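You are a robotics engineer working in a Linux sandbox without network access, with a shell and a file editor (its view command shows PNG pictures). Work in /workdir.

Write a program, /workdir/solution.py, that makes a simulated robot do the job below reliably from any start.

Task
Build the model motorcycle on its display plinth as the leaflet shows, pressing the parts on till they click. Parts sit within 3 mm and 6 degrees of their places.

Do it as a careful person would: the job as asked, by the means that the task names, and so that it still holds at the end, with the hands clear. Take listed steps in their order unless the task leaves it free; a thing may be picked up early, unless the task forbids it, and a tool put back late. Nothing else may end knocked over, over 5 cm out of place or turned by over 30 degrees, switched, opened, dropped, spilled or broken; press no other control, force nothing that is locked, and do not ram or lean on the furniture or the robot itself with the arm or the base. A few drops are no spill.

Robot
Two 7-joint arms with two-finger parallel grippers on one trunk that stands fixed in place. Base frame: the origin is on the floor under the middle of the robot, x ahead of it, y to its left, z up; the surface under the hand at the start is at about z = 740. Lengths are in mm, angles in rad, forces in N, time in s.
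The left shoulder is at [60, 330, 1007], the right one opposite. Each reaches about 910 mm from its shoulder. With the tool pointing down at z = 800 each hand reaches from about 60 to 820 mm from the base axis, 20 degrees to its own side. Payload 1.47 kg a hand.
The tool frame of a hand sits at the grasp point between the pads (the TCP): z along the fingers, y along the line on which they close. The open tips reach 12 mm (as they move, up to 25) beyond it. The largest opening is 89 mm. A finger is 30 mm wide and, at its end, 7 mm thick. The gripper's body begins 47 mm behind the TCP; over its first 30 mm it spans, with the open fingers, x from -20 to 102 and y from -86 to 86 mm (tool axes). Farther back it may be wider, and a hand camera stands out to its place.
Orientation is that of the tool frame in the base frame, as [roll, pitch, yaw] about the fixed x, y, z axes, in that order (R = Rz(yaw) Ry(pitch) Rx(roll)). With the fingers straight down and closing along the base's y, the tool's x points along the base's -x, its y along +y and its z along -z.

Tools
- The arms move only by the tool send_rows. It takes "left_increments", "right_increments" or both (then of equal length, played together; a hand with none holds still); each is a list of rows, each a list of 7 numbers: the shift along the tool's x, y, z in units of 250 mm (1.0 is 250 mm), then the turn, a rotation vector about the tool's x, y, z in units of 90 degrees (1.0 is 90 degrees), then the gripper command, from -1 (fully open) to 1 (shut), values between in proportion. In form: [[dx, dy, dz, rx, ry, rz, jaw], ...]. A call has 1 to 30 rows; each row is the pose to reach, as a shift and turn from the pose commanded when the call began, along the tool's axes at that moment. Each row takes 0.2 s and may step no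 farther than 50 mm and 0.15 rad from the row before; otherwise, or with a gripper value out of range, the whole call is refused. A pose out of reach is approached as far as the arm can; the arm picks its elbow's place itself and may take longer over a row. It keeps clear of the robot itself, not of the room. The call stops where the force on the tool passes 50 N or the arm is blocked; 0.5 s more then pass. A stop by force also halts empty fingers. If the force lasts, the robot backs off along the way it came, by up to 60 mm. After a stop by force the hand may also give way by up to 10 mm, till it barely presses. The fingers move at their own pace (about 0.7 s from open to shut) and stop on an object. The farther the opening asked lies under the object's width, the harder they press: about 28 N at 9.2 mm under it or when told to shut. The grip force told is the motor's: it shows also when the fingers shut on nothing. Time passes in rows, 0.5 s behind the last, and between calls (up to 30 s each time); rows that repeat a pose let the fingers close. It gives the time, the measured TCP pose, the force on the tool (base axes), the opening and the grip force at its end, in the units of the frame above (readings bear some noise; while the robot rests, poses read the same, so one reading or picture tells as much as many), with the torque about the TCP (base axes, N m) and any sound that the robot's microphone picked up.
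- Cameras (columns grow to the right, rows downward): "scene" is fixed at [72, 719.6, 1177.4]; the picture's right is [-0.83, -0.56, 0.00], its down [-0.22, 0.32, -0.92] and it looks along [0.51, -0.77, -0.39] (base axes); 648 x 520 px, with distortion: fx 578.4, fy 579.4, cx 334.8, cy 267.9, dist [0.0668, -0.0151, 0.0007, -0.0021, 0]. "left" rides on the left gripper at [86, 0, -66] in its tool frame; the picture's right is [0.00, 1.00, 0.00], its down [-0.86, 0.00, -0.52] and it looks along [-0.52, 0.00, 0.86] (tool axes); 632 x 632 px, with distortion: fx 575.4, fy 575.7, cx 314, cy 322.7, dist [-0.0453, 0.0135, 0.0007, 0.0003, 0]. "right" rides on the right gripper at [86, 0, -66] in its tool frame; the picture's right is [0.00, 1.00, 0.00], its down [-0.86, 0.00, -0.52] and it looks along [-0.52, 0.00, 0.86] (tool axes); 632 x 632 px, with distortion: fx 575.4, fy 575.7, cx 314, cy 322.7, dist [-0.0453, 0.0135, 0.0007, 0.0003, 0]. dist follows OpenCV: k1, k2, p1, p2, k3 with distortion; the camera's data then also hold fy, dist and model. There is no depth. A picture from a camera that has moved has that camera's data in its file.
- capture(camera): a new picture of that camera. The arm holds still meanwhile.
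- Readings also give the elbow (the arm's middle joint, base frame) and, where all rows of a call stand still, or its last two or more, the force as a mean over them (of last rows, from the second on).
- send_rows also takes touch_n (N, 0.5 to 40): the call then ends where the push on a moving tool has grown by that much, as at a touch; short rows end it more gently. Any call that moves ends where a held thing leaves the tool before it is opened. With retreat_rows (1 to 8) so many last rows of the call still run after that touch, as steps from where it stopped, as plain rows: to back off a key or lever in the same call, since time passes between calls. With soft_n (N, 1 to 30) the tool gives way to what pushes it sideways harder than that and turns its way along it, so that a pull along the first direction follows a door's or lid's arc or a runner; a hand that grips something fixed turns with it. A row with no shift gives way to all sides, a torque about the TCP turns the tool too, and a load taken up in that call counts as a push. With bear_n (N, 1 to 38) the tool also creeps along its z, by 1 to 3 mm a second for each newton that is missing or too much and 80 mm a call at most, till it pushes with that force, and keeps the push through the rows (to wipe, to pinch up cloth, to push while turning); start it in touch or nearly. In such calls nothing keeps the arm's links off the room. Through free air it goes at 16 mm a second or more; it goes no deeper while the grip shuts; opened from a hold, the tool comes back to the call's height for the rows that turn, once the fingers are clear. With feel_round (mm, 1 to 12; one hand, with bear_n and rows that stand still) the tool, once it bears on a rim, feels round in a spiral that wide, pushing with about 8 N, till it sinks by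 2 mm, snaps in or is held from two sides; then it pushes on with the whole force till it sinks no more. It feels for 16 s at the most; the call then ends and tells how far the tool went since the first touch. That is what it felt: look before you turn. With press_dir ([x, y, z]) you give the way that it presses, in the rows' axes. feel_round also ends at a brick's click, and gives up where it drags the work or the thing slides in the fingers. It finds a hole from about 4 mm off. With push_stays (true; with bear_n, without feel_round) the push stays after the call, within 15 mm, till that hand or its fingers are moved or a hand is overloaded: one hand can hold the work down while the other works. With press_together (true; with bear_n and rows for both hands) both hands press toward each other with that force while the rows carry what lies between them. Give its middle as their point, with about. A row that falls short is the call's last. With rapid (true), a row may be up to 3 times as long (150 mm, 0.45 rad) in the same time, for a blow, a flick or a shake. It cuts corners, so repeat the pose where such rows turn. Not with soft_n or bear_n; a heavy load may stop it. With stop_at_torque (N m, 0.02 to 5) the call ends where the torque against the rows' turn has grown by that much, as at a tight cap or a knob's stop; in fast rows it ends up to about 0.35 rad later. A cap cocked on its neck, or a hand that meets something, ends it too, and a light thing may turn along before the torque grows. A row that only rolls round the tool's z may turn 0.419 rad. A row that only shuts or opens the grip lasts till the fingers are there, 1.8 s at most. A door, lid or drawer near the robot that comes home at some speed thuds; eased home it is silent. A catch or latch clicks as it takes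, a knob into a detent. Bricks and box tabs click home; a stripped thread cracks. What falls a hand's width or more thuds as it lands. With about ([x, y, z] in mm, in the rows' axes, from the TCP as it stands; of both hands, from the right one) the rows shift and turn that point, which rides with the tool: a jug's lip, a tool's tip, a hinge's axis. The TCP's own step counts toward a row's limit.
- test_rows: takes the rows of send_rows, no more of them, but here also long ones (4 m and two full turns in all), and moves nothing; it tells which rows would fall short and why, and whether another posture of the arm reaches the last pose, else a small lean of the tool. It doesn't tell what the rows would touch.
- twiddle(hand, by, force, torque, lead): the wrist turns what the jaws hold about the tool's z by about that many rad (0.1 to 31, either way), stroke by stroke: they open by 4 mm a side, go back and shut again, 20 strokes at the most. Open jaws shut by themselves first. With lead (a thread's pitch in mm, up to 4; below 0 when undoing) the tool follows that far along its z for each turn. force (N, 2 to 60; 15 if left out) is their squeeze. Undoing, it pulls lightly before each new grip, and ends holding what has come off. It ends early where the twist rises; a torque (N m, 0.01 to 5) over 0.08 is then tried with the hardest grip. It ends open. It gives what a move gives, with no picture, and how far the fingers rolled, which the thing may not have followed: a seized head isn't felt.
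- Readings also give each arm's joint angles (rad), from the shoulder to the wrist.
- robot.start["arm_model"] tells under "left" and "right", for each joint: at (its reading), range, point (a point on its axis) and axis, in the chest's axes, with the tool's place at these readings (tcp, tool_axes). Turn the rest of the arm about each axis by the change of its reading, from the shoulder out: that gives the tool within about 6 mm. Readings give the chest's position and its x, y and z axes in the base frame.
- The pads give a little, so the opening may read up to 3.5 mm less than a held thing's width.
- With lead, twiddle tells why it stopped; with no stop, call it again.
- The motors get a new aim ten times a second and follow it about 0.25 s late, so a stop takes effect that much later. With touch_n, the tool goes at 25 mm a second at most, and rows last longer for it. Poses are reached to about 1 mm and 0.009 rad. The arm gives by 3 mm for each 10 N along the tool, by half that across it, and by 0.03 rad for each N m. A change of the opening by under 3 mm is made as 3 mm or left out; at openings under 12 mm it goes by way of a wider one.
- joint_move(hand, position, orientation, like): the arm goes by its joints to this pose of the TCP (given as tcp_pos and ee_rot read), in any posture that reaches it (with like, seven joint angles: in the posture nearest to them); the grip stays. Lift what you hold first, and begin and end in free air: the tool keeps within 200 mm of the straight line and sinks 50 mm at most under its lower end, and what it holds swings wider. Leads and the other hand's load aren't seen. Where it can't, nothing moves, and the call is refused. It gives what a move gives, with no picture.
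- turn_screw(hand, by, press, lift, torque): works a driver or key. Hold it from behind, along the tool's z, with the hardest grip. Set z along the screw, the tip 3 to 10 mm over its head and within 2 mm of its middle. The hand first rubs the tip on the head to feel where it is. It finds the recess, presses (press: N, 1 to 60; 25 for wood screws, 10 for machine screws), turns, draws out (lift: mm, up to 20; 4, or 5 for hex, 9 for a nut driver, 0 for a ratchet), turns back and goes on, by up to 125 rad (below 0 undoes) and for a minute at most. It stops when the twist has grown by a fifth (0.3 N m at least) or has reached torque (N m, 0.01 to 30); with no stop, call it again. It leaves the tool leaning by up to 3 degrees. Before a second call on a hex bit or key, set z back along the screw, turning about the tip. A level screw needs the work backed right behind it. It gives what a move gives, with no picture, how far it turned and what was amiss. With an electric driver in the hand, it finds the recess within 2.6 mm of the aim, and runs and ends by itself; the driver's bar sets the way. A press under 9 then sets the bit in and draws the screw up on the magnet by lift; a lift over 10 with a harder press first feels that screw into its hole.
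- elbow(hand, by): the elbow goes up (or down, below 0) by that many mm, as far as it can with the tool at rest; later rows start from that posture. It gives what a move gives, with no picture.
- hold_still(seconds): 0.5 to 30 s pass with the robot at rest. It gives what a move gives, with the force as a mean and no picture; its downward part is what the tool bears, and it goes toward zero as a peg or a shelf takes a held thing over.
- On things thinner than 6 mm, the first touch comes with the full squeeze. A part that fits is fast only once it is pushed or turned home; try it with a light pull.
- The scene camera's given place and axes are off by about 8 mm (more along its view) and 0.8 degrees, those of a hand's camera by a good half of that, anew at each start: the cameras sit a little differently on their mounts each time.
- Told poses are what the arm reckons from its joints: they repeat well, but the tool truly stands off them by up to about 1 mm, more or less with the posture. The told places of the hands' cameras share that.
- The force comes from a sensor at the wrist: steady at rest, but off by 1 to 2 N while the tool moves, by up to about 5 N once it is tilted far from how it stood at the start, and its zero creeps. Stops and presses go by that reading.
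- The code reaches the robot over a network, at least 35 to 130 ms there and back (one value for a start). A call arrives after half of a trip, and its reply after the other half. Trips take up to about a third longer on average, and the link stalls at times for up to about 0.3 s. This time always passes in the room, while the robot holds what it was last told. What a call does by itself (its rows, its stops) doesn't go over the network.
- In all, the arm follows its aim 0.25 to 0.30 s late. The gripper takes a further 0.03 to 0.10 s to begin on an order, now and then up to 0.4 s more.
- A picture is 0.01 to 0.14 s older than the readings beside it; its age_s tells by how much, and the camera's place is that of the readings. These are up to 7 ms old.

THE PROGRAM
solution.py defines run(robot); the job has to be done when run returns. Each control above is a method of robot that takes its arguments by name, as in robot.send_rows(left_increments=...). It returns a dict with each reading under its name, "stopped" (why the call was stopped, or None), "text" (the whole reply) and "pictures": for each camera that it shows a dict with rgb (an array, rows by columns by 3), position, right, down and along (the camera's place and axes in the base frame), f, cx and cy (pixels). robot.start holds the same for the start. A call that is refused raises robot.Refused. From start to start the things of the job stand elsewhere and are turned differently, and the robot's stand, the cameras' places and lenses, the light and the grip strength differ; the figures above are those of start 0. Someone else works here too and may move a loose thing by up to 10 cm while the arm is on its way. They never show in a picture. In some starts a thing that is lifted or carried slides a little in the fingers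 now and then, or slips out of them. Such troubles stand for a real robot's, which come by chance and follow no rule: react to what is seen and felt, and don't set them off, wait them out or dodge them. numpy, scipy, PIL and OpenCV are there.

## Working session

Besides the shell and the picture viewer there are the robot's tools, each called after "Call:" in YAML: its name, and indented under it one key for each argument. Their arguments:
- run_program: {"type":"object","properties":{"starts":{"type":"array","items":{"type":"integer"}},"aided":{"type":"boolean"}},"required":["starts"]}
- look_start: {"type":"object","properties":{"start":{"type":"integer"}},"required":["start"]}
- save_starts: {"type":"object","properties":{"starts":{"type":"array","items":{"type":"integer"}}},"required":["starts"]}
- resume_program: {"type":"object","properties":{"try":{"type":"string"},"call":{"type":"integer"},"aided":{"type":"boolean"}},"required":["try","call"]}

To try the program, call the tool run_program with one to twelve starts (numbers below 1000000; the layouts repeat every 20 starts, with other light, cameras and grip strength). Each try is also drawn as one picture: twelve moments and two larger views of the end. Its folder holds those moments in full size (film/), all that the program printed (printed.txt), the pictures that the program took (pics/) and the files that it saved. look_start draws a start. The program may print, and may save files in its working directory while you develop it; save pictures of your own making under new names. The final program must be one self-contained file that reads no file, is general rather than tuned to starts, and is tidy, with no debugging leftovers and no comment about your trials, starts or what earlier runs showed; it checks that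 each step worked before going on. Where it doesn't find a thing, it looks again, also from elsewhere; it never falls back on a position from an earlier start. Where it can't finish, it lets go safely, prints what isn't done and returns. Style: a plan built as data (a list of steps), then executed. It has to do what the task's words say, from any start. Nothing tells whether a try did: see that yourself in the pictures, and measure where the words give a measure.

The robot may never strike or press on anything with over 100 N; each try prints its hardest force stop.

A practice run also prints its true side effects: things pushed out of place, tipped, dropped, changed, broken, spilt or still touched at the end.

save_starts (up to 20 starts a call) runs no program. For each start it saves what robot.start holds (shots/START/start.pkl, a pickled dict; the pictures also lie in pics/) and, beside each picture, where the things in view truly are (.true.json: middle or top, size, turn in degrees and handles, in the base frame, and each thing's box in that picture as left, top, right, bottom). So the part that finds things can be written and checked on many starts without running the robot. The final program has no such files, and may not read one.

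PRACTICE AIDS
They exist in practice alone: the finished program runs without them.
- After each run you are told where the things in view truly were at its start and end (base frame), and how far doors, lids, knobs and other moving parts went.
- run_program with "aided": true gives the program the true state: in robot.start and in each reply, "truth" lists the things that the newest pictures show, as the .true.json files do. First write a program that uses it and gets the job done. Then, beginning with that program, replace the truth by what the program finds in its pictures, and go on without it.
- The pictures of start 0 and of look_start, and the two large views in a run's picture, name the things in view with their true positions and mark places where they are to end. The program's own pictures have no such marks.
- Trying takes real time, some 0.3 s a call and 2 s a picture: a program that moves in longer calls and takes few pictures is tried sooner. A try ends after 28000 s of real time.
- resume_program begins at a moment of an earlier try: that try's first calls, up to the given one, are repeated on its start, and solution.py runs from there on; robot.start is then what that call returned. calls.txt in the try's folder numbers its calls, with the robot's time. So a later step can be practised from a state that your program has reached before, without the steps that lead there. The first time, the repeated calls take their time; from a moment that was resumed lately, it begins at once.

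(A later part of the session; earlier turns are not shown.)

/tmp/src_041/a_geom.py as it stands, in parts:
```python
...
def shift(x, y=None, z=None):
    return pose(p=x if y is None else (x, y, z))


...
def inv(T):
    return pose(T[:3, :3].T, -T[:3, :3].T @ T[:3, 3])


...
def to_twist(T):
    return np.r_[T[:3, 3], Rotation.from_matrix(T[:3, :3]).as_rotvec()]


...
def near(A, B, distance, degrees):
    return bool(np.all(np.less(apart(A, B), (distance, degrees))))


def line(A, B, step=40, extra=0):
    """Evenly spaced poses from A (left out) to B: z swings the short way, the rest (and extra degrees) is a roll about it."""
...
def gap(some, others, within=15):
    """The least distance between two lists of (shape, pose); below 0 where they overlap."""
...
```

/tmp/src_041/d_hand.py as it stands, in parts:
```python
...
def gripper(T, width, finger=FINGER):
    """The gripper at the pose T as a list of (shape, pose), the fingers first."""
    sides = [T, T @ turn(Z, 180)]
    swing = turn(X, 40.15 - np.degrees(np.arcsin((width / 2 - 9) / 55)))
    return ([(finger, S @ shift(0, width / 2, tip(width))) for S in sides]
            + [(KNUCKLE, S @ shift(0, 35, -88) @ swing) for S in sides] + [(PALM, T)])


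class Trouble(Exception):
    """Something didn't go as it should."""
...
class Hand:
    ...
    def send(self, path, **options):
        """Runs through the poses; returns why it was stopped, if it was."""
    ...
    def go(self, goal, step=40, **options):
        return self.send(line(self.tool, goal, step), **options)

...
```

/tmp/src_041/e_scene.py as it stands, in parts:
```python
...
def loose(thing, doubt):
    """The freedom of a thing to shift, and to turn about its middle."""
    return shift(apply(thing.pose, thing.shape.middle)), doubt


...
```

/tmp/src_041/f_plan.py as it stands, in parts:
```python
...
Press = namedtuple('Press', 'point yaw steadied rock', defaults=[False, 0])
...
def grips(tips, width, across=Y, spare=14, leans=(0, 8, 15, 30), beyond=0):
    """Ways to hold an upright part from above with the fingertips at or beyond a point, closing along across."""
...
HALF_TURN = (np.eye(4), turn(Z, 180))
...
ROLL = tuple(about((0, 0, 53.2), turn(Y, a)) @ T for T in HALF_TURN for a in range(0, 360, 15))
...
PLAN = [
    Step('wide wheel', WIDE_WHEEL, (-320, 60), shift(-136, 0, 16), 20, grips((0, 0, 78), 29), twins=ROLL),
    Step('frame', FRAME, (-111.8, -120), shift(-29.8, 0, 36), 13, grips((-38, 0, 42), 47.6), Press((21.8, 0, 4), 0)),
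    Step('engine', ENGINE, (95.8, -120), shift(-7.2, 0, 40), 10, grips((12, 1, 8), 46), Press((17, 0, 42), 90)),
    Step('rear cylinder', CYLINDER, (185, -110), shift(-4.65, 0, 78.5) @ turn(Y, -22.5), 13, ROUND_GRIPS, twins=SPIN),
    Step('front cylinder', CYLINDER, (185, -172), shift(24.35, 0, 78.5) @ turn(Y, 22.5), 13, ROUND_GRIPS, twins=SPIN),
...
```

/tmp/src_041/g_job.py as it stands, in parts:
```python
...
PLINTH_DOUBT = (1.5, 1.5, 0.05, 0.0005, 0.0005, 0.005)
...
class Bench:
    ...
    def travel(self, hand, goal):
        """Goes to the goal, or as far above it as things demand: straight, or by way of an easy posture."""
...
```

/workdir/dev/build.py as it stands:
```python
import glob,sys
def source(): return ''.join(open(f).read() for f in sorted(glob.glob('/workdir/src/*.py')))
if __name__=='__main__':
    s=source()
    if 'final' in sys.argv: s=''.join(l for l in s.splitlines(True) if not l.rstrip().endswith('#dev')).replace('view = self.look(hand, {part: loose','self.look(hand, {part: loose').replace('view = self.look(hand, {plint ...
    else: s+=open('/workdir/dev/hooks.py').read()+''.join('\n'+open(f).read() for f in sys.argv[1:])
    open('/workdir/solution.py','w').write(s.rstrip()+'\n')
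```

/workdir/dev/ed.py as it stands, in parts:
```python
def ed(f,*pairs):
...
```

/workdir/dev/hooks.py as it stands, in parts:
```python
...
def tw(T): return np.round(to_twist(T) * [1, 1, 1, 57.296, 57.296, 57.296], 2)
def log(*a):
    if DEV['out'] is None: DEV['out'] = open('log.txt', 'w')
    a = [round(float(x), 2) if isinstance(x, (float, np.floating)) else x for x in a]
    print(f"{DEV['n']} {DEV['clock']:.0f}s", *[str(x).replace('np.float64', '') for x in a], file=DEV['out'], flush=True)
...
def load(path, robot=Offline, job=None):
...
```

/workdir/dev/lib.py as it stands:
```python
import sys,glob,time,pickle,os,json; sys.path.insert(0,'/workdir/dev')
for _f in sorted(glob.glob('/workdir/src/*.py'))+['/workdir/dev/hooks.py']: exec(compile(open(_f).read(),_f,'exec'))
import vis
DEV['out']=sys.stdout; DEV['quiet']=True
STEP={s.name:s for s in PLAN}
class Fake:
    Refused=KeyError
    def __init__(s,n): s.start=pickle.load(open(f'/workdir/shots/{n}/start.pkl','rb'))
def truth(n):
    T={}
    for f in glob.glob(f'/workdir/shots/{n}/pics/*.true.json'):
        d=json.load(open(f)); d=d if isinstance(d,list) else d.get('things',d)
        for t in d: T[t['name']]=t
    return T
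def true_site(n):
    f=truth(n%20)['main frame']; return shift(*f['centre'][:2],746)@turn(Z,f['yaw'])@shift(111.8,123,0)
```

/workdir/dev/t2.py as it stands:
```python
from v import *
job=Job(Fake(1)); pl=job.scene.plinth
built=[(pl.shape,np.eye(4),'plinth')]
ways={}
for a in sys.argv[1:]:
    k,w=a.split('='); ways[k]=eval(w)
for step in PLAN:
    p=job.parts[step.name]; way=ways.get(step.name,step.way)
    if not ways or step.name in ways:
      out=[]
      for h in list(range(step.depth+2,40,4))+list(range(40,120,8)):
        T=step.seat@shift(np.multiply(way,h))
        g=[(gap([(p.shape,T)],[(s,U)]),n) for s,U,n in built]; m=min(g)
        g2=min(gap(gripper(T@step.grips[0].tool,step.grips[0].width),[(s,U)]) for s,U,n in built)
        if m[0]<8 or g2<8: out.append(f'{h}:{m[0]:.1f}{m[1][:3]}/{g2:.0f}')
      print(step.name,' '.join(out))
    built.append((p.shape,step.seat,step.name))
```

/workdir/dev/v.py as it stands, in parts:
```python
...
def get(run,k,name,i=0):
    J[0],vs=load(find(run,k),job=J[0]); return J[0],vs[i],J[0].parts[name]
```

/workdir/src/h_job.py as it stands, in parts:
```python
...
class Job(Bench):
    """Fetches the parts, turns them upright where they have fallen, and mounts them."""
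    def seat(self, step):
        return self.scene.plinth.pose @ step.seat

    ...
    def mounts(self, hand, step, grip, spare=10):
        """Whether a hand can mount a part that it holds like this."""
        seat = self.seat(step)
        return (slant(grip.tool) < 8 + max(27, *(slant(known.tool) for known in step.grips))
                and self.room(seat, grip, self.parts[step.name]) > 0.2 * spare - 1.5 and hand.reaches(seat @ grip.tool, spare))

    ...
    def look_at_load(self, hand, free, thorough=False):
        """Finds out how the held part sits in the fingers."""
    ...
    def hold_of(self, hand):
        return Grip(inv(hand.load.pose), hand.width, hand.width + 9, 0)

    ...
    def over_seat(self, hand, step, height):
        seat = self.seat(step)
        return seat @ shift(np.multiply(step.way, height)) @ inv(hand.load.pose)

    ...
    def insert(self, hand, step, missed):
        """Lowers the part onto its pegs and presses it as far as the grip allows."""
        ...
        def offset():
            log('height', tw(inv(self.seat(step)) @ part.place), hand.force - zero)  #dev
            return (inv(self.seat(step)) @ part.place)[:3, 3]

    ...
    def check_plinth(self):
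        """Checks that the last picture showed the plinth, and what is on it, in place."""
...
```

```bash
cd /workdir/dev && python t2.py 'narrow wheel=(0,0,1)'; grep -a -n "##### narrow wheel" -A26 ../runs/041_start105/log.txt | cut -c1-200 | head -60
```

```text
narrow wheel 22:5.6pli/15 26:4.1fra/15 30:3.3fra/15 34:1.9fra/15 38:0.9fra/15 40:0.3fra/15 48:-1.6bac/15 56:-4.9bac/15 64:-7.0bac/15 72:-7.9bac/15 80:-7.3bac/15 88:-5.4bac/15 96:-2.3bac/15 104:1.1bac/15 112:2.3bac/15
256:279 326s ##### narrow wheel 0
257-282 330s laid right cost 0.0 [-0.17  0.18  0.04  0.12  0.    0.11] 0.91
258-285 334s grasped 23.7 23.2 28.2 [-0.16 -0.09 -0.17 -0.14  0.02  0.1 ]
259-287 336s inhand [ 0.13  0.13  0.43 -0.27  0.07 -0.06] 0.9 plinth [0.73 0.06 0.06] 0.0
260-290 338s inhand [-0.05  0.02  0.07  0.01 -0.02 -0.03] 0.87 plinth [ 0.48  0.53 -0.13] 0.88
261-290 338s at [ 12.14  -0.39 138.3    0.02  -0.31   0.2 ]
262-292 341s inhand [-0.09  0.03  0.06  0.07 -0.04  0.02] 0.84 plinth [ 0.45  0.55 -0.13] 0.95
263-292 341s at [ 7.14  0.95 24.98  0.19  0.12  0.05]
264-293 342s height [ 6.73 -0.44 21.18  0.19  0.11  0.17] [0. 0. 0.]
265-294 343s height [ 3.87 -0.71 11.98 -0.5  -0.17  0.16] [-0.1  0.  -0.1]
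266-294 343s    push 9 [-0.1  0.  -0.1] 0.0 [0. 0.]
267-295 344s    push 9 [0.24 2.69 0.81] 3.7 [ 0.69 -0.4 ]
268-296 345s    push 9 [-0.26  2.7   2.21] 7.9 [ 0.69 -0.48]
269-297 346s    push 9 [-0.27  1.59  3.81] 9.9 [ 0.59 -0.37]
270-298 347s    push 9 [-0.59  0.37  8.9 ] 10.1 [ 0.19 -0.26]
271-298 347s height [ 4.38 -0.04  1.88  0.02 -0.34  0.16] [-0.59  0.37  8.9 ]
272-298 347s height [ 4.38 -0.04  1.88  0.02 -0.34  0.16] [-0.59  0.37  8.9 ]
273-298 347s height [ 4.38 -0.04  1.88  0.02 -0.34  0.16] [-0.59  0.37  8.9 ]
274-299 348s TROUBLE the narrow wheel missed its pegs
275:300 350s ##### narrow wheel 1
276-303 351s slid? 9.06 1.01 0.87 [ 15.47  -0.04   3.26  -0.26 -25.51   0.06]
277-303 351s inhand [ 0.07 -0.05 -0.03 -0.15  0.05  0.02] 0.87 plinth [-0.18  1.1  -0.75] 0.89
278-303 351s at [  7.64   2.35 139.42  -0.15   0.52   0.34]
279-305 355s slid? 7.41 1.02 0.85 [-19.94   0.06   6.23   0.09  34.13  -0.09]
280-305 355s inhand [-0.09  0.01  0.04  0.03 -0.05  0.03] 0.84 plinth [-0.22  0.97 -0.71] 0.95
281-305 355s at [ 7.34  0.39 24.21  0.24 -0.21  0.22]
282-306 356s height [ 7.24 -0.03 21.41 -0.16 -0.09 -0.3 ] [0. 0. 0.]
283-307 359s height [-1.16  0.42 -0.3   0.24  0.42  0.22] [0.11 0.39 1.1 ]
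284-307 359s    push 9 [0.11 0.39 1.1 ] 0.0 [0. 0.]
285-308 360s    push 9 [ 1.38 -0.75  6.8 ] 0.0 [-0.  -0.1]
286-309 361s    push 9 [ 0.19 -0.23  7.9 ] 0.2 [ 0.3  -0.11]
287-309 361s height [-0.97  0.52 -0.49  0.36  0.48  0.16] [ 0.19 -0.23  7.9 ]
288-309 361s height [-0.97  0.52 -0.49  0.36  0.48  0.16] [ 0.19 -0.23  7.9 ]
289-309 361s height [-0.97  0.52 -0.49  0.36  0.48  0.16] [ 0.19 -0.23  7.9 ]
290-309 361s height [-0.97  0.52 -0.49  0.36  0.48  0.16] [ 0.19 -0.23  7.9 ]
291-309 361s height [-0.97  0.52 -0.49  0.36  0.48  0.16] [ 0.19 -0.23  7.9 ]
292-309 361s    push 0 [ 0.19 -0.23  7.9 ] 0.0 [0. 0.]
293-310 362s    push 0 [ 0.1  -0.01  2.9 ] -0.1 [-0.39  0.31]
294-313 364s after [ 0.17 -0.15 -0.56  0.14 -0.08  0.18] 0.83 plinth [-0.2   1.24 -0.74]
295-313 364s == saved s069_narrow_wheel.pkl cpu 43 MB 271
296-313 364s ##### fork 0
297-316 367s laid right cost 0.0 [ 0.23  0.02 -0.05 -0.05  0.01  0.17] 0.76
298-319 372s grasped 45.6 46 27.9 [ 0.33 -0.29 -0.   -0.16 -0.07  0.17]
299-321 373s inhand [0.44 0.17 0.01 0.14 0.12 0.21] 0.73 plinth [-0.2   1.24 -0.74] 0.0
300-324 376s inhand [ 0.19  0.01 -0.17  0.03 -0.04  0.  ] 0.74 plinth [-0.44  1.33 -0.79] 0.91
301-324 376s at [-0.49  1.11 90.24 -0.19  0.14 -0.06]
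```

```bash
cd /workdir/dev && grep -a -n "##### handlebar" -A22 ../runs/041_start105/log.txt | cut -c1-200 | head -50; grep -a -n "##### narrow wheel" -A22 ../runs/041_start112/log.txt | cut -c1-330 | head -50
```

```text
349:390 463s ##### handlebar 0
350-395 470s laid right cost 0.0 [ 0.03  0.46  0.11  0.02 -0.03  0.06] 0.74
351-398 474s grasped 10.4 10.4 27.9 [ 0.99 -0.14 -0.67 -0.05  0.13 -0.16]
352-400 475s slid? 7.92 1.01 0.7 [ 0.55  0.41  0.3   0.85  0.21 -0.49]
353-400 475s inhand [ 0.48  0.55  0.17  0.76  0.23 -0.36] 0.7 plinth [-1.31  0.79 -0.52] 0.0
354-403 479s inhand [ 0.    0.08  0.09  0.14 -0.17 -0.23] 0.73 plinth [-1.31  0.79 -0.48] 0.78
355-403 479s at [-1.34  2.05 35.91  0.07  0.71 -0.31]
356-405 480s inhand [-0.03  0.   -0.01  0.05 -0.1  -0.06] 0.72 plinth [-1.29  0.82 -0.46] 0.74
357-405 480s at [ 1.43 -0.16 16.52 -0.28 -0.31  0.16]
358-406 482s height [ 0.26  0.73  7.61  0.3  -0.03  0.16] [0. 0. 0.]
359-407 483s height [-0.59 -0.37  4.41 -0.22  0.21 -0.36] [-0.59  0.31  0.4 ]
360-407 483s    push 9 [-0.59  0.31  0.4 ] 0.0 [0. 0.]
361-408 484s    push 9 [-0.   -0.01  5.8 ] 0.1 [ 0.1 -0.1]
362-409 485s    push 9 [-1.1  0.3  8.5] 0.1 [ 0.2 -0.2]
363-409 485s height [-0.46 -0.36  4.31  0.13  0.32 -0.36] [-1.1  0.3  8.5]
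364-409 485s    push 12 [-1.1  0.3  8.5] 0.0 [0. 0.]
365-410 486s    push 12 [-1.12 -0.4  11.8 ] -0.0 [0.  0.1]
366-410 486s height [-0.5  -0.26  4.31  0.13  0.38 -0.36] [-1.12 -0.4  11.8 ]
367-410 486s    push 15 [-1.12 -0.4  11.8 ] 0.0 [0. 0.]
368-411 487s    push 15 [-0.9   0.49 14.4 ] 0.0 [-0.  -0.2]
369-411 487s height [-0.5  -0.39  4.31  0.24  0.38 -0.36] [-0.9   0.49 14.4 ]
370-411 487s height [-0.5  -0.39  4.31  0.24  0.38 -0.36] [-0.9   0.49 14.4 ]
371-412 488s TROUBLE the handlebar missed its pegs
372:413 490s ##### handlebar 1
373-416 491s slid? 8.43 1.02 0.73 [-0.    0.04  0.05  0.01 -0.05 -0.09]
374-416 491s inhand [ 0.03  0.04 -0.   -0.01 -0.05 -0.08] 0.72 plinth [-1.26  0.92 -0.43] 0.7
375-416 491s at [ 0.67  0.04 35.51 -0.36 -0.33  0.2 ]
376-418 494s slid? 8.74 1.02 0.74 [-0.01 -0.02  0.09  0.02  0.05 -0.01]
377-418 494s inhand [-0.   -0.01  0.04  0.    0.05 -0.01] 0.73 plinth [-1.25  1.04 -0.42] 0.75
378-418 494s at [ 0.23  0.47 15.99  0.48 -0.02  0.25]
379-419 496s height [-0.52 -0.12  8.09 -0.03  0.21 -0.21] [0. 0. 0.]
380-420 498s height [ 0.59  0.39  0.2  -0.03  0.21 -0.21] [0.3  0.29 0.9 ]
381-420 498s height [ 0.59  0.39  0.2  -0.03  0.21 -0.21] [0.3  0.29 0.9 ]
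382-420 498s height [ 0.59  0.39  0.2  -0.03  0.21 -0.21] [0.3  0.29 0.9 ]
383-420 498s height [ 0.59  0.39  0.2  -0.03  0.21 -0.21] [0.3  0.29 0.9 ]
384-420 498s height [ 0.59  0.39  0.2  -0.03  0.21 -0.21] [0.3  0.29 0.9 ]
385-420 498s height [ 0.59  0.39  0.2  -0.03  0.21 -0.21] [0.3  0.29 0.9 ]
386-420 498s    push 0 [0.3  0.29 0.9 ] 0.0 [0. 0.]
387-423 500s after [ 1.06  0.06  1.9  -0.29 -3.71 -0.95] 0.71 plinth [-1.3   1.01 -0.38]
388-429 509s touch [-0.    0.43 -0.92 -0.15  0.15  0.31]
389-435 517s touch [-0.29  0.23 -2.03  0.18  0.11  0.06]
390-436 519s steady [-2.78 -6.83 26.58]
391-436 519s    push 45 [ 0.1 -0.1  0.5] 0.0 [0. 0.]
392-437 520s    push 45 [ 0.59 -0.22  5.1 ] 0.5 [0.91 0.29]
393-438 520s    push 45 [ 0.49 -0.12 10.3 ] 0.7 [1.1  0.18]
394-439 522s    push 45 [ 0.37 -0.83 17.1 ] 1.0 [1.41 0.48]
289:351 440s ##### narrow wheel 0
290-354 444s laid right cost 0.0 [-0.02  0.02  0.03  0.    0.    0.02] 0.92
291-357 448s grasped 23.9 23.2 27.9 [-0.57 -0.84 -0.01  0.16 -0.2   0.04]
292-359 450s inhand [-0.43 -1.06 -0.15 -0.57 -0.19  0.07] 0.86 plinth [ 0.91 -0.63  0.03] 0.0
293-362 452s slid? 4.97 1.8 0.87 [ 24.33  -0.08  12.19   0.49 -44.45   0.36]
294-362 452s inhand [ 34.84   0.07  16.48   0.49 -44.45   0.35] 0.86 plinth [ 0.46 -0.8   0.06] 0.89
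295-362 452s at [ 48.49  -0.93 151.    -0.17 -44.38   0.13]
296-362 452s TROUBLE the narrow wheel has slid too far in the fingers
297:362 452s ##### narrow wheel 1
298-363 452s inhand [ 0.01  0.01 -0.01  0.01 -0.   -0.02] 0.86 plinth [ 0.46 -0.8   0.06] 0.89
299-363 452s handover right cost 68.0 23.2 [ -65.15  -69.9   187.74 -121.6    23.66 -116.7 ] [  35.66  -77.73  184.91 -119.19  -12.6   111.06]
300-371 469s offered [ 0.21 -0.6  -0.83  0.1  -0.05  0.5 ] 0.89
301-373 470s offered [-0.09 -0.25  0.01 -0.14  0.1  -0.09] 0.88
302-376 475s grasped 23.9 23.2 28.1 [ 0.54 -0.48  0.16 -0.12 -0.27 -0.23]
303-383 486s    short left_ 15 left hand would fall short: row 12, 13, 14, 15 (row 12: joint 1 at its end (1 is at the shoulder); short by 9.0 mm and 0.052 rad; no clear posture reaches the last pose from here; it does with the tool turned by [-0.175, -0.192, 0.017] rad about the base axes)
304-384 486s    short left_ 23 left hand would fall short: row 10, 11, 12, 13, 20, 21, 22, 23 (row 10: joint 2, 7 at its end (1 is at the shoulder); short by 7.0 mm and 0.14 rad; no clear posture reaches the last pose from here; it does with the tool turned by [-0.175, -0.192, 0.017] rad about the base axes)
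305-385 486s    short left_ 25 left hand would fall short: row 12, 13, 14, 22, 23, 24, 25 (row 12: joint 2, 7 at its end (1 is at the shoulder); short by 2.0 mm and 0.733 rad; no clear posture reaches the last pose from here; it does with the tool turned by [-0.175, -0.192, 0.017] rad about the base axes)
306-386 486s    short left_ 14 left hand would fall short: row 11, 12, 13, 14 (row 11: joint 1 at its end (1 is at the shoulder); short by 6.0 mm and 0.035 rad; another posture of the arm reaches the last pose)
307-387 486s    short left_ 23 left hand would fall short: row 10, 11, 12, 13, 20, 21, 22, 23 (row 10: joint 2, 7 at its end (1 is at the shoulder); short by 7.0 mm and 0.14 rad; another posture of the arm reaches the last pose)
308-388 486s    short left_ 25 left hand would fall short: row 12, 13, 14, 22, 23, 24, 25 (row 12: joint 2, 7 at its end (1 is at the shoulder); short by 2.0 mm and 0.75 rad; another posture of the arm reaches the last pose)
309-388 486s swing left [144.17  -0.51 153.65 179.58   0.46  12.06] False
310-392 494s    short left_ 14 left hand would fall short: row 13, 14 (row 13: the arm is stretched; short by 25.0 mm and 0.052 rad; no clear posture reaches the last pose from here; it does with the tool turned by [-0.175, -0.192, 0.017] rad about the base axes)
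311-393 494s    short left_ 26 left hand would fall short: row 25, 26 (row 25: the arm is stretched; short by 19.0 mm and 0.14 rad; no clear posture reaches the last pose from here; it does with the tool turned by [-0.175, -0.192, 0.017] rad about the base axes)
312-394 494s    short left_ 29 left hand would fall short: row 28, 29 (row 28: the arm is stretched; short by 6.0 mm and 0.07 rad; no clear posture reaches the last pose from here; it does with the tool turned by [-0.175, -0.192, 0.017] rad about the base axes)
313-395 494s    short left_ 14 left hand would fall short: row 13 (row 13: the arm is stretched; short by 11.0 mm and 0.017 rad; another posture of the arm reaches the last pose)
314-398 504s    call send_rows {} {'left hand out of reach, approached as far as the arm can': 'row 15 (row 15: joint 7 at its end (1 is at the shoulder); short by 6.0 mm and 0.052 rad)'}
315-398 504s swing left [144.17  -0.51 153.65 179.58   0.46  12.06] False
316-399 504s    short left_ 18 left hand would fall short: row 13, 14, 15, 16, 17, 18 (row 13: joint 7 at its end (1 is at the shoulder); short by 6.0 mm and 2.077 rad; another posture of the arm reaches the last pose)
317-400 504s    short left_ 18 left hand would fall short: row 2, 3, 4, 5, 6, 7, 8, 9, 10, 11, 12, 13, 14, 15, 16, 17, 18 (row 2: joint 7 at its end (1 is at the shoulder); short by 20.0 mm and 0.087 rad; another posture of the arm reaches the last pose)
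318-401 504s    short left_ 30 left hand would fall short: row 2, 3, 4, 5, 6, 7, 8, 9, 10, 11, 12, 13, 28, 29, 30 (row 2: joint 7 at its end (1 is at the shoulder); short by 15.0 mm and 0.279 rad; another posture of the arm reaches the last pose)
319-402 504s    short left_ 18 left hand would fall short: row 13, 14, 15, 16, 17, 18 (row 13: joint 7 at its end (1 is at the shoulder); short by 6.0 mm and 2.077 rad; another posture of the arm reaches the last pose)
--
331:411 508s ##### narrow wheel 2
332-412 508s    short left_ 18 left hand would fall short: row 13, 17, 18 (row 13: joint 7 at its end (1 is at the shoulder); short by 12.0 mm and 3.299 rad; no clear posture reaches the last pose from here; it does with the tool turned by [-0.175, -0.192, 0.017] rad about the base axes)
333-413 508s    short left_ 24 left hand would fall short: row 1, 2, 3, 4, 5, 6, 7, 8, 9, 10, 11, 12, 13, 14, 15, 16, 17, 18, 19, 20, 21, 22, 23, 24 (row 1: joint 7 at its end (1 is at the shoulder); short by 14.0 mm and 0.0 rad; no clear posture reaches the last pose from here; it does with the tool turned by [-0.175, -0.192, 0
334-414 508s    short left_ 29 left hand would fall short: row 1, 2, 3, 4, 5, 6, 7, 8, 9, 10, 11, 12, 22, 23, 24, 25, 26, 27, 28, 29 (row 1: joint 7 at its end (1 is at the shoulder); short by 7.0 mm and 0.279 rad; no clear posture reaches the last pose from here; it does with the tool turned by [-0.175, -0.192, 0.017] rad about
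335-415 508s    short left_ 18 left hand would fall short: row 13 (row 13: joint 7 at its end (1 is at the shoulder); short by 12.0 mm and 3.264 rad; another posture of the arm reaches the last pose)
336-416 508s    short left_ 23 left hand would fall short: row 1, 2, 3, 4, 5, 6, 7, 8, 9, 10, 11, 12, 13, 14, 15, 16, 17, 18, 19, 20, 21, 22, 23 (row 1: joint 7 at its end (1 is at the shoulder); short by 8.0 mm and 0.07 rad; another posture of the arm reaches the last pose)
337-417 508s    short left_ 29 left hand would fall short: row 1, 2, 3, 4, 5, 6, 7, 8, 9, 10, 11, 12, 22, 23, 24, 25, 26, 27, 28, 29 (row 1: joint 7 at its end (1 is at the shoulder); short by 7.0 mm and 0.279 rad; another posture of the arm reaches the last pose)
338-417 508s swing left [144.17  -0.51 153.65 179.58   0.46  12.06] False
339-421 517s    short left_ 14 left hand would fall short: row 13, 14 (row 13: the arm is stretched; short by 32.0 mm and 0.07 rad; no clear posture reaches the last pose from here; it does with the tool turned by [-0.175, -0.192, 0.017] rad about the base axes)
340-422 517s    short left_ 26 left hand would fall short: row 25, 26 (row 25: the arm is stretched; short by 21.0 mm and 0.14 rad; no clear posture reaches the last pose from here; it does with the tool turned by [-0.175, -0.192, 0.017] rad about the base axes)
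341-423 517s    short left_ 29 left hand would fall short: row 28, 29 (row 28: the arm is stretched; short by 10.0 mm and 0.14 rad; no clear posture reaches the last pose from here; it does with the tool turned by [-0.175, -0.192, 0.017] rad about the base axes)
342-424 517s    short left_ 14 left hand would fall short: row 13 (row 13: the arm is stretched; short by 13.0 mm and 0.035 rad; another posture of the arm reaches the last pose)
343-427 526s    call send_rows {} {'left hand out of reach, approached as far as the arm can': 'row 15 (row 15: joint 7 at its end (1 is at the shoulder); short by 6.0 mm and 0.052 rad)'}
344-427 526s swing left [144.17  -0.51 153.65 179.58   0.46  12.06] False
345-428 526s    short left_ 18 left hand would fall short: row 13, 14, 15, 16, 17, 18 (row 13: joint 7 at its end (1 is at the shoulder); short by 7.0 mm and 2.094 rad; another posture of the arm reaches the last pose)
346-429 526s    short left_ 18 left hand would fall short: row 1, 2, 3, 4, 5, 6, 7, 8, 9, 10, 11, 12, 13, 14, 15, 16, 17, 18 (row 1: joint 7 at its end (1 is at the shoulder); short by 9.0 mm and 0.0 rad; another posture of the arm reaches the last pose)
347-430 526s    short left_ 30 left hand would fall short: row 1, 2, 3, 4, 5, 6, 7, 8, 9, 10, 11, 12, 13, 28, 29, 30 (row 1: joint 7 at its end (1 is at the shoulder); short by 9.0 mm and 0.0 rad; another posture of the arm reaches the last pose)
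348-431 526s    short left_ 18 left hand would fall short: row 13, 14, 15, 16, 17, 18 (row 13: joint 7 at its end (1 is at the shoulder); short by 7.0 mm and 2.094 rad; another posture of the arm reaches the last pose)
```

```bash
cd /workdir/dev && cat > t3.py <<'E'
from v import *
job=Job(Fake(1)); pl=job.scene.plinth
built=[(pl.shape,np.eye(4),'plinth')]
A={'exhaust':[(0,-6),(0,-8)],'narrow wheel':[(8,0),(12,0),(16,0)],'right pannier':[(0,-5)],'left pannier':[(0,5)],'fender':[(0,0),(3,0),(-3,0)],'tank':[(0,0),(-4,0)],'fork':[(0,0),(3,0)],'frame':[(0,0),(4,0)],'engine':[(0,0),(3,0),(-3,0)]}
for step in PLAN:
    p=job.parts[step.name]
    for a in A.get(step.name,[]):
      out=[]; clear=step.depth + (10 if step.depth < 10 else 4)
      for h,f in [(clear,0),(clear,.5)]+[(h,1) for h in list(range(clear,40,6))+list(range(40,120,8))]:
        T=step.seat@shift(*np.multiply(a,f),h)
        g=[(gap([(p.shape,T)],[(s,U)]),n) for s,U,n in built]; m=min(g)
        g2=min(gap(gripper(T@step.grips[0].tool,step.grips[0].width),[(s,U)]) for s,U,n in built)
        if m[0]<10 or g2<8: out.append(f'{h}:{m[0]:.1f}{m[1][:3]}/{g2:.0f}')
      print(step.name,a,' '.join(out))
    built.append((p.shape,step.seat,step.name))
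E
python t3.py; grep -n "^FENDER" -A7 ../src/b_models.py; grep -a -h "##### fender" -A12 ../runs/041_start10[0-3]/log.txt | cut -c1-150
```

```text
frame (0, 0) 17:3.4pli/9 17:3.4pli/9 17:3.4pli/9 23:4.6wid/11 29:4.5wid/15 35:4.5wid/15 40:4.5wid/15 48:4.5wid/15 56:4.8wid/15 64:7.3wid/15
frame (4, 0) 17:3.4pli/9 17:3.4pli/10 17:3.4pli/11 23:4.5wid/14 29:4.5wid/15 35:4.5wid/15 40:4.5wid/15 48:4.8wid/15 56:4.8wid/15 64:7.3wid/15
engine (0, 0) 14:4.4pli/15 14:4.4pli/15 14:4.4pli/15 20:8.8fra/15 26:5.4fra/15 32:5.0fra/15 38:5.0fra/15 40:5.0fra/15 48:5.0fra/15 56:5.0fra/15 64:5.0fra/15 72:6.0fra/15 80:9.3fra/15
engine (3, 0) 14:4.4pli/15 14:4.4pli/15 14:4.4pli/15 20:9.5fra/15 26:8.0fra/15 32:8.0fra/15 38:8.0fra/15 40:8.0fra/15 48:8.0fra/15 56:8.0fra/15 64:8.0fra/15 72:8.0fra/15
engine (-3, 0) 14:4.4pli/15 14:4.4pli/15 14:4.4pli/15 20:8.8fra/15 26:3.5fra/15 32:2.0fra/15 38:2.0fra/15 40:2.0fra/15 48:2.0fra/15 56:2.0fra/15 64:2.0fra/15 72:4.0fra/15 80:7.6fra/15
exhaust (0, -6) 16:1.6fra/11 16:4.4fra/13 16:7.3fra/14 22:7.3fra/13 28:7.3fra/12 34:7.3fra/12 40:7.3fra/15 48:7.3fra/15 56:7.1fra/15 64:7.1fra/15 72:7.1fra/15
exhaust (0, -8) 16:1.6fra/11 16:5.4fra/13 16:9.2fra/14 22:9.2fra/13 28:9.2fra/13 34:9.2fra/12 40:9.2fra/15 48:9.1fra/15 56:9.1fra/15 64:9.1fra/15 72:9.1fra/15
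fender (0, 0) 16:1.5wid/10 16:1.5wid/10 16:1.5wid/10 22:3.8wid/15 28:5.1wid/15 34:5.1wid/15 40:5.1wid/15 48:6.7wid/15
fender (3, 0) 16:1.5wid/10 16:0.3wid/10 16:-1.1wid/10 22:1.4wid/15 28:4.2wid/15 34:5.1wid/15 40:5.1wid/15 48:6.7wid/15
fender (-3, 0) 16:1.5wid/10 16:2.8wid/10 16:3.9wid/10 22:5.1wid/15 28:5.1wid/15 34:5.1wid/15 40:5.1wid/15 48:6.7wid/15
tank (0, 0) 16:3.6bac/15 16:3.6bac/15 16:3.6bac/15 22:3.1bac/15 28:3.1bac/15 34:7.0bac/15 40:8.4bac/15
tank (-4, 0) 16:3.6bac/15 16:5.3bac/15 16:7.3bac/15 22:7.1bac/15 28:6.8bac/15 34:7.0bac/15
narrow wheel (8, 0) 24:4.8fra/15 24:6.4pli/15 24:6.4pli/15 30:9.2fra/15 36:7.6fra/15 40:7.0fra/15 48:5.6bac/15 56:2.7bac/15 64:0.8bac/15 72:0.1bac/15 80:0.5bac/15 88:2.2bac/15 96:4.9bac/15 104:8.4bac/15 112:9.1bac/15
narrow wheel (12, 0) 24:4.8fra/15 24:6.4pli/15 24:6.4pli/15 30:9.9pli/15 40:9.8bac/15 48:7.5bac/15 56:5.3bac/15 64:3.6bac/15 72:3.3bac/15 80:4.2bac/15 88:5.8bac/15 96:8.4bac/15
narrow wheel (16, 0) 24:4.8fra/15 24:6.4pli/15 24:6.4pli/15 30:9.9pli/15 48:9.4bac/15 56:7.3bac/15 64:6.6bac/15 72:6.7bac/15 80:7.6bac/15 88:9.2bac/15
fork (0, 0) 14:3.2nar/15 14:3.2nar/15 14:3.2nar/15 20:3.3nar/15 26:3.2nar/15 32:3.3nar/15 38:3.2nar/15 40:3.4nar/15 48:5.7nar/15 56:5.7nar/15 64:7.6nar/15
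fork (3, 0) 14:3.2nar/15 14:3.3nar/15 14:3.3nar/15 20:3.3nar/15 26:3.3nar/15 32:3.3nar/15 38:3.3nar/15 40:3.3nar/15 48:5.7nar/15 56:5.7nar/15 64:7.6nar/15
right pannier (0, -5) 16:1.4fen/4 16:3.1fen/5 16:5.3fen/6 22:5.9fen/8 28:7.0fen/10 34:8.5fen/15
left pannier (0, 5) 16:1.3fen/4 16:3.4fen/5 16:5.0fen/6 22:6.0fen/8 28:7.0fen/10 34:8.5fen/15
75:FENDER = (arch('blue', -1.3, -7.3, 31.8, 173.7, [(18, 50.9), (17.2, 55.2), (14.2, 57.7), (5, 59.6)], 14)
76-          + slab('blue', 45.65, 63.65, 14, 29, 35, 1.5) + slab('blue', -9.35, 24.65, 8, 44, 54)
77-          + peg('blue', (-3.35, 0, 54), 2, 6) + peg('blue', (18.65, 0, 54), 2, 6)
78-          + moved(cushion('red', -5.8, 5.8, 8.7, -3, 7.65, 2, 2, 0.5), shift(-53.8, 0, 18.2) @ turn(Y, -65))
79-          + pair(hole(57.65, 9, 35, 2.1) + box('black', -35.35, 24.65, 26.3, 49, 0, 3, 2) + box('black', -9, -2.4, 19.7, 28, 0, 3)
80-                 + peg('black', (-21.35, 40, 3), 2, 6) + peg('black', (10.65, 40, 3), 2, 6)
81-                 + tube('chrome', 1.5, (-33, 22.3, 35.2), (31, 22.3, 35.2))
82-                 + tube('chrome', 1.4, (-27.7, 22.3, 35.2), (-27.7, 27.7, 24), (-27.7, 27.7, 3))
350 388s ##### fender 0
355 397s laid left cost 20.0 [-0.04 -0.05 -0.01 -0.09  0.08  0.01] 0.78
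358 401s grasped 36.0 36 28.1 [ 0.32  0.24 -0.35 -0.21  0.44 -0.15]
360 402s inhand [ 1.19  0.33 -0.01  0.   -0.39 -0.1 ] 0.74 plinth [ 0.52 -0.23 -0.13] 0.0
363 406s inhand [ 0.13  0.04 -0.13  0.07 -0.07 -0.01] 0.76 plinth [ 0.61 -0.02 -0.01] 0.84
363 406s at [-0.98  1.22 75.21  0.18  0.01  0.11]
365 408s inhand [-0.03  0.    0.04 -0.01  0.04  0.02] 0.77 plinth [0.63 0.05 0.1 ] 0.77
365 408s at [ 0.32  0.82 16.19  0.04 -0.04 -0.53]
366 410s height [ 0.74 -0.81  8.1   0.04 -0.03 -0.07] [0. 0. 0.]
367 412s height [-0.17  0.26  1.61  0.04  0.08 -0.07] [ 0.3  -0.03  0.7 ]
367 412s    push 9 [ 0.3  -0.03  0.7 ] 0.0 [0. 0.]
368 413s    push 9 [ 0.86 -0.39  5.8 ] 0.3 [-0.09  0.11]
369 414s    push 9 [ 0.04 -0.5   8.4 ] 0.4 [0.03 0.3 ]
--
307 386s ##### fender 0
312 393s laid left cost 20.0 [-0.01 -0.05  0.01 -0.08  0.06 -0.03] 0.85
315 397s grasped 36.0 36 28.2 [ 0.04 -0.37 -0.14 -0.3   0.21  0.04]
317 398s inhand [-0.23 -0.15 -0.06  0.11 -0.31 -0.09] 0.78 plinth [-0.46  0.76 -0.21] 0.0
320 401s inhand [ 0.03 -0.04 -0.19 -0.03 -0.03  0.04] 0.83 plinth [-0.34  0.91  0.13] 0.81
320 401s at [-1.38  2.78 77.77  0.14 -0.14  0.15]
322 403s inhand [-0.03  0.02  0.04  0.03  0.06 -0.03] 0.84 plinth [-0.27  0.89  0.13] 0.81
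322 403s at [-0.15 -0.84 14.8   0.19 -0.12  0.17]
323 404s height [-0.02 -0.1   8.03 -0.5   0.05 -0.41] [0. 0. 0.]
324 405s height [ 0.3   0.49  4.    0.01 -0.07  0.11] [-0.39 -0.13 -0.  ]
324 405s    push 9 [-0.39 -0.13 -0.  ] 0.0 [0. 0.]
325 406s    push 9 [-0.13  0.4   2.7 ] 2.7 [-0.64 -0.95]
326 407s    push 9 [0.69 1.67 7.19] 2.8 [-0.72 -1.16]
--
209 252s ##### fender 0
214 259s laid left cost 20.0 [-0.06 -0.04 -0.01 -0.1   0.08 -0.04] 0.8
217 263s grasped 36.1 36 28.1 [ 0.54 -0.09  0.23 -0.12 -0.08  0.13]
219 264s inhand [-0.17  0.03 -0.27  0.   -0.36 -0.11] 0.77 plinth [-0.76  0.08 -0.  ] 0.0
222 267s inhand [ 0.02  0.06 -0.07  0.08  0.09 -0.03] 0.78 plinth [-0.66  0.11 -0.01] 0.85
222 267s at [-2.54 -0.59 74.89  0.02 -0.27  0.36]
224 269s inhand [-0.01 -0.    0.03 -0.01 -0.02 -0.  ] 0.78 plinth [-0.63  0.16  0.01] 0.76
224 269s at [ 0.93  0.09 18.31  0.53  0.01 -0.29]
226 270s inhand [-0.   -0.   -0.    0.01 -0.    0.  ] 0.79 plinth [-0.58  0.16 -0.03] 0.77
226 270s at [-0.3   0.36 15.69 -0.2  -0.31 -0.24]
227 271s height [-0.16 -0.25  8.15  0.03  0.14  0.28] [0. 0. 0.]
228 273s height [-0.1   0.15  3.73  0.03 -0.03  0.17] [ 0.39  0.22 -0.5 ]
228 273s    push 9 [ 0.39  0.22 -0.5 ] 0.0 [0. 0.]
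```

```bash
cd /workdir/dev && cat > e1.py <<'E'
from ed import ed
ed('f_plan',"grips press twins way', defaults=[None, (np.eye(4),), Z])","grips press twins aside', defaults=[None, (np.eye(4),), (0, 0)])",
"the turns that leave it the same, and the side that it comes in from.","the turns that leave it the same, and how far aside it comes down.",
"Press((-16, -8, 25.7), 90)),","Press((-16, -8, 25.7), 90), aside=(0, -7)),",
"twins=ROLL, way=(0.3, 0, 1))","twins=ROLL, aside=(17, 0))",
"56.8, -X), twins=HALF_TURN)","56.8, -X), twins=HALF_TURN, aside=(0, -4))",
"56.8, X), twins=HALF_TURN)","56.8, X), twins=HALF_TURN, aside=(0, 4))")
ed('h_job',("    def over_seat(","    def insert("),'''    def over_seat(self, hand, step, height, aside=(0, 0)):
        return self.seat(step) @ shift(*aside, height) @ inv(hand.load.pose)

    def align(self, hand, step, missed):
        """Brings the held part down past the others, to just over its pegs."""
        plinth, clear = self.scene.plinth, step.depth + (10 if step.depth < 10 else 4)
        self.travel(hand, self.over_seat(hand, step, 35, step.aside))
        for k in range(5):
            self.look_at_load(hand, {plinth: loose(plinth, PLINTH_DOUBT)}, missed)
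            self.check_plinth()
            beside, goal = self.over_seat(hand, step, clear, step.aside), self.over_seat(hand, step, clear)
            log('at', tw(inv(self.seat(step)) @ hand.load.place))  #dev
            if k and near(hand.tool, goal, 2.5, 2.5):
                break
            if not self.mounts(hand, step, self.hold_of(hand), 0):
                raise Trouble(f'the {step.name} has slid too far in the fingers')
            off = to_twist(inv(beside @ hand.load.pose) @ hand.load.place)
            if np.linalg.norm(off[:2]) > 12 or np.linalg.norm(off[3:]) > 0.07:
                self.travel(hand, self.over_seat(hand, step, 35, step.aside))
            if hand.send(line(hand.tool, beside, 12) + (line(beside, goal, 6) if any(step.aside) else [])):
                raise Trouble(f'the {step.name} met something on its way down')
        hand.go(self.over_seat(hand, step, step.depth + 2), 8)

''')
E
python e1.py; grep -n "def line" -A12 ../src/a_geom.py; grep -n "\.way\|way=" ../src/*.py
```

```text
57:def line(A, B, step=40, extra=0):
58-    """Evenly spaced poses from A (left out) to B: z swings the short way, the rest (and extra degrees) is a roll about it."""
59-    axis = np.cross(A[:3, 2], B[:3, 2])
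60-    swing = np.degrees(np.arctan2(np.linalg.norm(axis), A[:3, 2] @ B[:3, 2]))
61-    roll = np.degrees(to_twist(inv(turn(unit(axis), swing) @ A) @ B)[5]) + extra
62-    n = int(np.ceil(max(1, apart(A, B)[0] / step, np.hypot(swing, roll) / 8)))
63-    return [pose((turn(unit(axis), t * swing) @ A @ turn(Z, t * roll))[:3, :3], (A + t * (B - A))[:3, 3])
64-            for t in np.linspace(0, 1, n + 1)[1:]]
65-
66-
67-def about(point, T):
68-    return shift(point) @ T @ inv(shift(point))
69-
```

```bash
cd /workdir/dev && cat > e1.py <<'E'
from ed import ed
ed('h_job',("    def over_seat(","    def insert("),'''    def over_seat(self, hand, step, height, aside=(0, 0)):
        return self.seat(step) @ shift(*aside, height) @ inv(hand.load.pose)

    def align(self, hand, step, missed):
        """Brings the held part down past the others, to just over its pegs."""
        plinth, clear = self.scene.plinth, step.depth + (10 if step.depth < 10 else 4)
        self.travel(hand, self.over_seat(hand, step, 35, step.aside))
        for k in range(5):
            self.look_at_load(hand, {plinth: loose(plinth, PLINTH_DOUBT)}, missed)
            self.check_plinth()
            goal = self.over_seat(hand, step, clear, step.aside)
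            log('at', tw(inv(self.seat(step)) @ hand.load.place))  #dev
            if k and near(hand.tool, goal, 2.5, 2.5):
                break
            if not self.mounts(hand, step, self.hold_of(hand), 0):
                raise Trouble(f'the {step.name} has slid too far in the fingers')
            off = to_twist(inv(goal @ hand.load.pose) @ hand.load.place)
            if np.linalg.norm(off[:2]) > 12 or np.linalg.norm(off[3:]) > 0.07:
                self.travel(hand, self.over_seat(hand, step, 35, step.aside))
            if hand.go(goal, 12):
                raise Trouble(f'the {step.name} met something on its way down')
        above = self.over_seat(hand, step, clear)
        hand.send(line(hand.tool, above, 6) + line(above, self.over_seat(hand, step, step.depth + 2), 8))

''',
"""            hand.go(shift(-20 * down) @ hand.tool, 8)
""","""            lifted = shift(-down * (step.depth + 8 - offset()[2])) @ hand.tool
            hand.send(line(hand.tool, lifted, 8) + line(lifted, shift(*step.aside, 0) @ lifted, 8))
""")
E
python e1.py; grep -n "plinth" ../src/e_scene.py | head; ls; cat x3.py
```

```text
60:        self.board, self.plinth = Thing('board', BOARD, np.eye(4)), Thing('plinth', PLINTH, np.eye(4))
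61:        self.things = [self.board, self.plinth] + [Thing('stand', solids, np.eye(4)) for solids in STANDS]
191:            if shape not in (self.board.shape, self.plinth.shape):
__pycache__
ba0.py
build.py
clips.py
cyl.py
cyl2.py
cyl3.py
dbg.py
e.py
e1.py
ed.py
ends.py
ev.sh
exp.py
fing.txt
fit.py
fit1.py
fitf.py
g.py
he0.npy
hooks.py
lib.py
meas.py
mock.py
mock2.py
mock3.py
models.txt
models0.txt
pfit.py
rb.py
st.py
st1.pkl
t.py
t1.py
t2.py
t3.py
trace.py
v.py
vis.py
watch.py
x1.py
x2.py
x3.py
def run(robot):
    import glob
    job,_=load(glob.glob('/workdir/runs/034_start98/s*_v_handlebar_after.pkl')[0],robot)
    step=next(s for s in PLAN if s.name=='handlebar'); part=job.parts['handlebar']; part.pose=step.seat
    press=job.press; n=[0]
    def mine(hand,down,zero,limit,rock=0):
        if limit==FIRM_PRESS:
            n[0]+=1
            if n[0]<3: limit=16
        press(hand,down,zero,limit,rock)
    job.press=mine
    job.build(); job.finish(); print(job.shortfalls())
```

```bash
cd /workdir/dev && cat > e1.py <<'E'
from ed import ed
ed('h_job',"""            lifted = shift(-down * (step.depth + 8 - offset()[2])) @ hand.tool
            hand.send(line(hand.tool, lifted, 8) + line(lifted, shift(*step.aside, 0) @ lifted, 8))
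""","""            lifted = shift(down * (offset()[2] - 26)) @ hand.tool
            hand.send(line(hand.tool, lifted, 8) + line(lifted, self.over_seat(hand, step, 28, step.aside), 8))
""")
E
python e1.py; cat mock.py | head -80; cat ../src/e_scene.py | sed -n 1,58p; cat ../src/c_view.py | head -5
```

```text
from lib import *
class Mock:
    """kinematics only: checks rows, reach and collisions"""
    class Refused(Exception): pass
    def __init__(s,n):
        s.start=Fake(n).start; s.r=dict(s.start); s.t=0; s.worst=[]
    def setup(s,job): s.job=job
    def put(s,h,T,q): s.r.update({h.side+'_tcp_pos':T[:3,3],h.side+'_ee_rot':Rotation.from_matrix(T[:3,:3]).as_euler('xyz'),h.side+'_joint angles':q})
    def send_rows(s,**kw):
        job=s.job; s.r=dict(s.r,stopped=None); s.r.pop('heard',0)
        for h in job.hands:
            rows=kw.get(h.side+'_increments')
            if not rows: continue
            assert len(rows)<=30; P=T0=h.told; q=h.read('joint angles')
            for row in rows:
                T=T0@from_twist(np.array(row[:6])*np.repeat([250,np.pi/2],3)); d,a=apart(P,T); assert d<=50 and a<=8.59,(d,a); P=T
                q2=s.walk(h,T,q)
                if q2 is None: print('  !! short',h.side,tw(inv(h.site)@T)); break
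                q=q2; s.put(h,T,q); U=inv(h.site)@T
                s.t+=max(0.2,d/25) if 'touch_n' in kw else 0.2
                if d>6:
                    ob=job.scene.obstacles()+job.scene.floors+gripper(h.other.tool,h.other.width)
                    g=gap(h.bodies(U),ob+(h.other.bodies(h.other.tool)[5:] if h.other.load is not h.load else []))
                    if g<0.5 and abs(U[0,3]+126.65)>0.1: print('  !! gap',round(g,1),h.side,tw(U),'step',round(d))
            w=(1-rows[-1][6])*OPEN/2
            if w<1: w=h.width if h.load else getattr(s,'expect',0)
            s.r[h.side+'_width']=w; s.r[h.side+'_finger_force']=28
            if kw.get('touch_n')==4: s.r['stopped']='touch'
        s.t+=0.6; s.r['clock']=s.t; return s.r
    def walk(s,h,T,q):
        q=h.follow([inv(h.site)@T],q)
        return None if q is None or abs(q[6])>3.1 else q
    def test_rows(s,**kw):
        (k,rows),=kw.items(); assert len(rows)<=30; h=s.job.hands[k[0]=='r']; P=T0=h.told; q=h.read('joint angles')
        for row in rows:
            T=T0@from_twist(np.array(row[:6])*np.repeat([250,np.pi/2],3))
            for U in line(P,T,51):
                q=s.walk(h,U,q)
                if q is None: s.why=tw(inv(h.site)@U); return dict(text='fall short')
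            P=T
        return dict(text='ok')
    def joint_move(s,hand,position,orientation,like=None):
        h=s.job.hands[hand=='right']; T=pose(Rotation.from_euler('xyz',orientation).as_matrix(),position)
        s.r=dict(s.r,stopped=None); s.put(h,T,np.array(like)); return s.r
class MJob(Job):
    def look(s,hand,free,view=0):
        for t in s.scene.things: t.score,t.seen=0.8,100
    def find_slide(s,*a): pass
    def press(s,hand,down,zero,limit,rock=0):
        if limit>20: s.link.sounds.append('snap'); return ['snap']
        return []
    def grasp(s,hand,part,grip):
        s.link.robot.expect=grip.width; Job.grasp(s,hand,part,grip); s.link.robot.expect=0
    def release(s,hand,*a):
        if hand.load.hand is hand: hand.go(hand.tool@shift(0,0,-3))
        return Job.release(s,hand,*a)
KEEP=('TROUBLE','handover','swing')
import lib
def qlog(*a):
    if a[0]=='#####': qlog.s=a[1]
    if a[0] in KEEP: print('   ',qlog.s,*a)
    if a[0]=='laid' and a[3]>20: print('   ',qlog.s,*a[:4])
lib.log=qlog
def make(n):
    m=Mock(n); job=MJob(m); m.setup(job)
    for h in job.hands: h.site=h.mean_site=true_site(n)
    return m,job
if __name__=='__main__':
  for n in map(int,sys.argv[1:]):
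    m,job=make(n); t=time.time(); print('layout',n,tw(true_site(n))[[0,1,5]])
    for s in PLAN:
        t0=m.t; qlog.s=s.name
        try: job.carry_out(s)
        except Trouble as e: print('FAILED',s.name,e); break
        if m.t-t0>50: print('   ^',s.name,round(m.t-t0))
    job.finish(); print('  time',round(m.t),'cpu',round(time.time()-t))
# ---------------------------------------------------------------- the scene

COARSE = ((24, 12), (14, 6), (7, 3), (4, 1.4), (3, 0.8))    # (pixels searched, pixels of doubt) for each round of a fit
FINE = COARSE[2:]
ARM_DOUBT = (0.5, 0.5, 0.5, 0.0012, 0.0012, 0.0012)
SURE, LIKELY, MAYBE, ABSENT = 0.72, 0.52, 0.42, 0.3         # scores of a fit
FIN_WORTH = 0.25                                            # one cooling fin looks like the next, so they count for less


class Thing:
    """A rigid body. Its pose is in the board's frame, in its base's once it is mounted, or in the tool's while it is held."""

    def __init__(self, name, solids, T, twins=(np.eye(4),)):
        self.name, self.shape, self.home, self.pose, self.twins = name, Shape(solids), T, T, twins
        self.hand = self.base = None
        self.known, self.fast, self.picks, self.finned = True, False, [], 'fins' in self.shape.paints
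        self.score = self.seen = self.misses = self.pokes = self.alarms = 0

    @property
    def place(self):
        return self.hand.tool @ self.pose if self.hand else self.base.pose @ self.pose if self.base else self.pose

    @property
    def shown(self):
        return self.known and (not self.base or self.base.known)

    @property
    def evidence(self):
        return max(0.01, self.score - ABSENT) * np.sqrt(self.seen)

    @property
    def middle(self):
        return apply(self.place, self.shape.middle)

    def turns(self, anyhow):
        """The ways in which the thing may lie: on a flat top, or anyhow."""
        step = np.clip(500 / self.shape.radius, *((14, 22) if anyhow else (2, 12)))
        tilts = [np.eye(4)] + self.shape.rests(self.twins)
        if anyhow:
            z, ups = np.linspace(1, -1, int(41000 / step ** 2)), [Z]
            angle = 2.4 * np.arange(len(z))
            for up in np.c_[np.sqrt(1 - z * z) * np.cos(angle), np.sqrt(1 - z * z) * np.sin(angle), z]:
                if (np.array(self.twins)[:, :3, :3] @ up @ np.transpose(ups)).max() < np.cos(np.radians(0.7 * step)):
                    ups.append(up)
            tilts += [inv(facing(up)) for up in ups]
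        return [turn(Z, a) @ T for T in tilts for a in np.arange(0, 360, step)]


def loose(thing, doubt):
    """The freedom of a thing to shift, and to turn about its middle."""
    return shift(apply(thing.pose, thing.shape.middle)), doubt


def camera(view):
    return inv(view.hand.mean_site) @ view.told @ view.error @ view.hand.mount


class Scene:
# ---------------------------------------------------------------- pictures

class View:
    """One picture with its lens."""
```

```bash
cd /workdir/dev && time python mock.py 1 3 2>&1 | tail -20; python build.py
```

```text
layout 1 [ 560.5  -114.95  -86.  ]
  time 384 cpu 19
layout 3 [ 598.02 -178.02  -92.  ]
    left pannier laid left cost 48.0
  time 394 cpu 19
real	0m38.362s
user	0m39.575s
sys	0m0.056s
```

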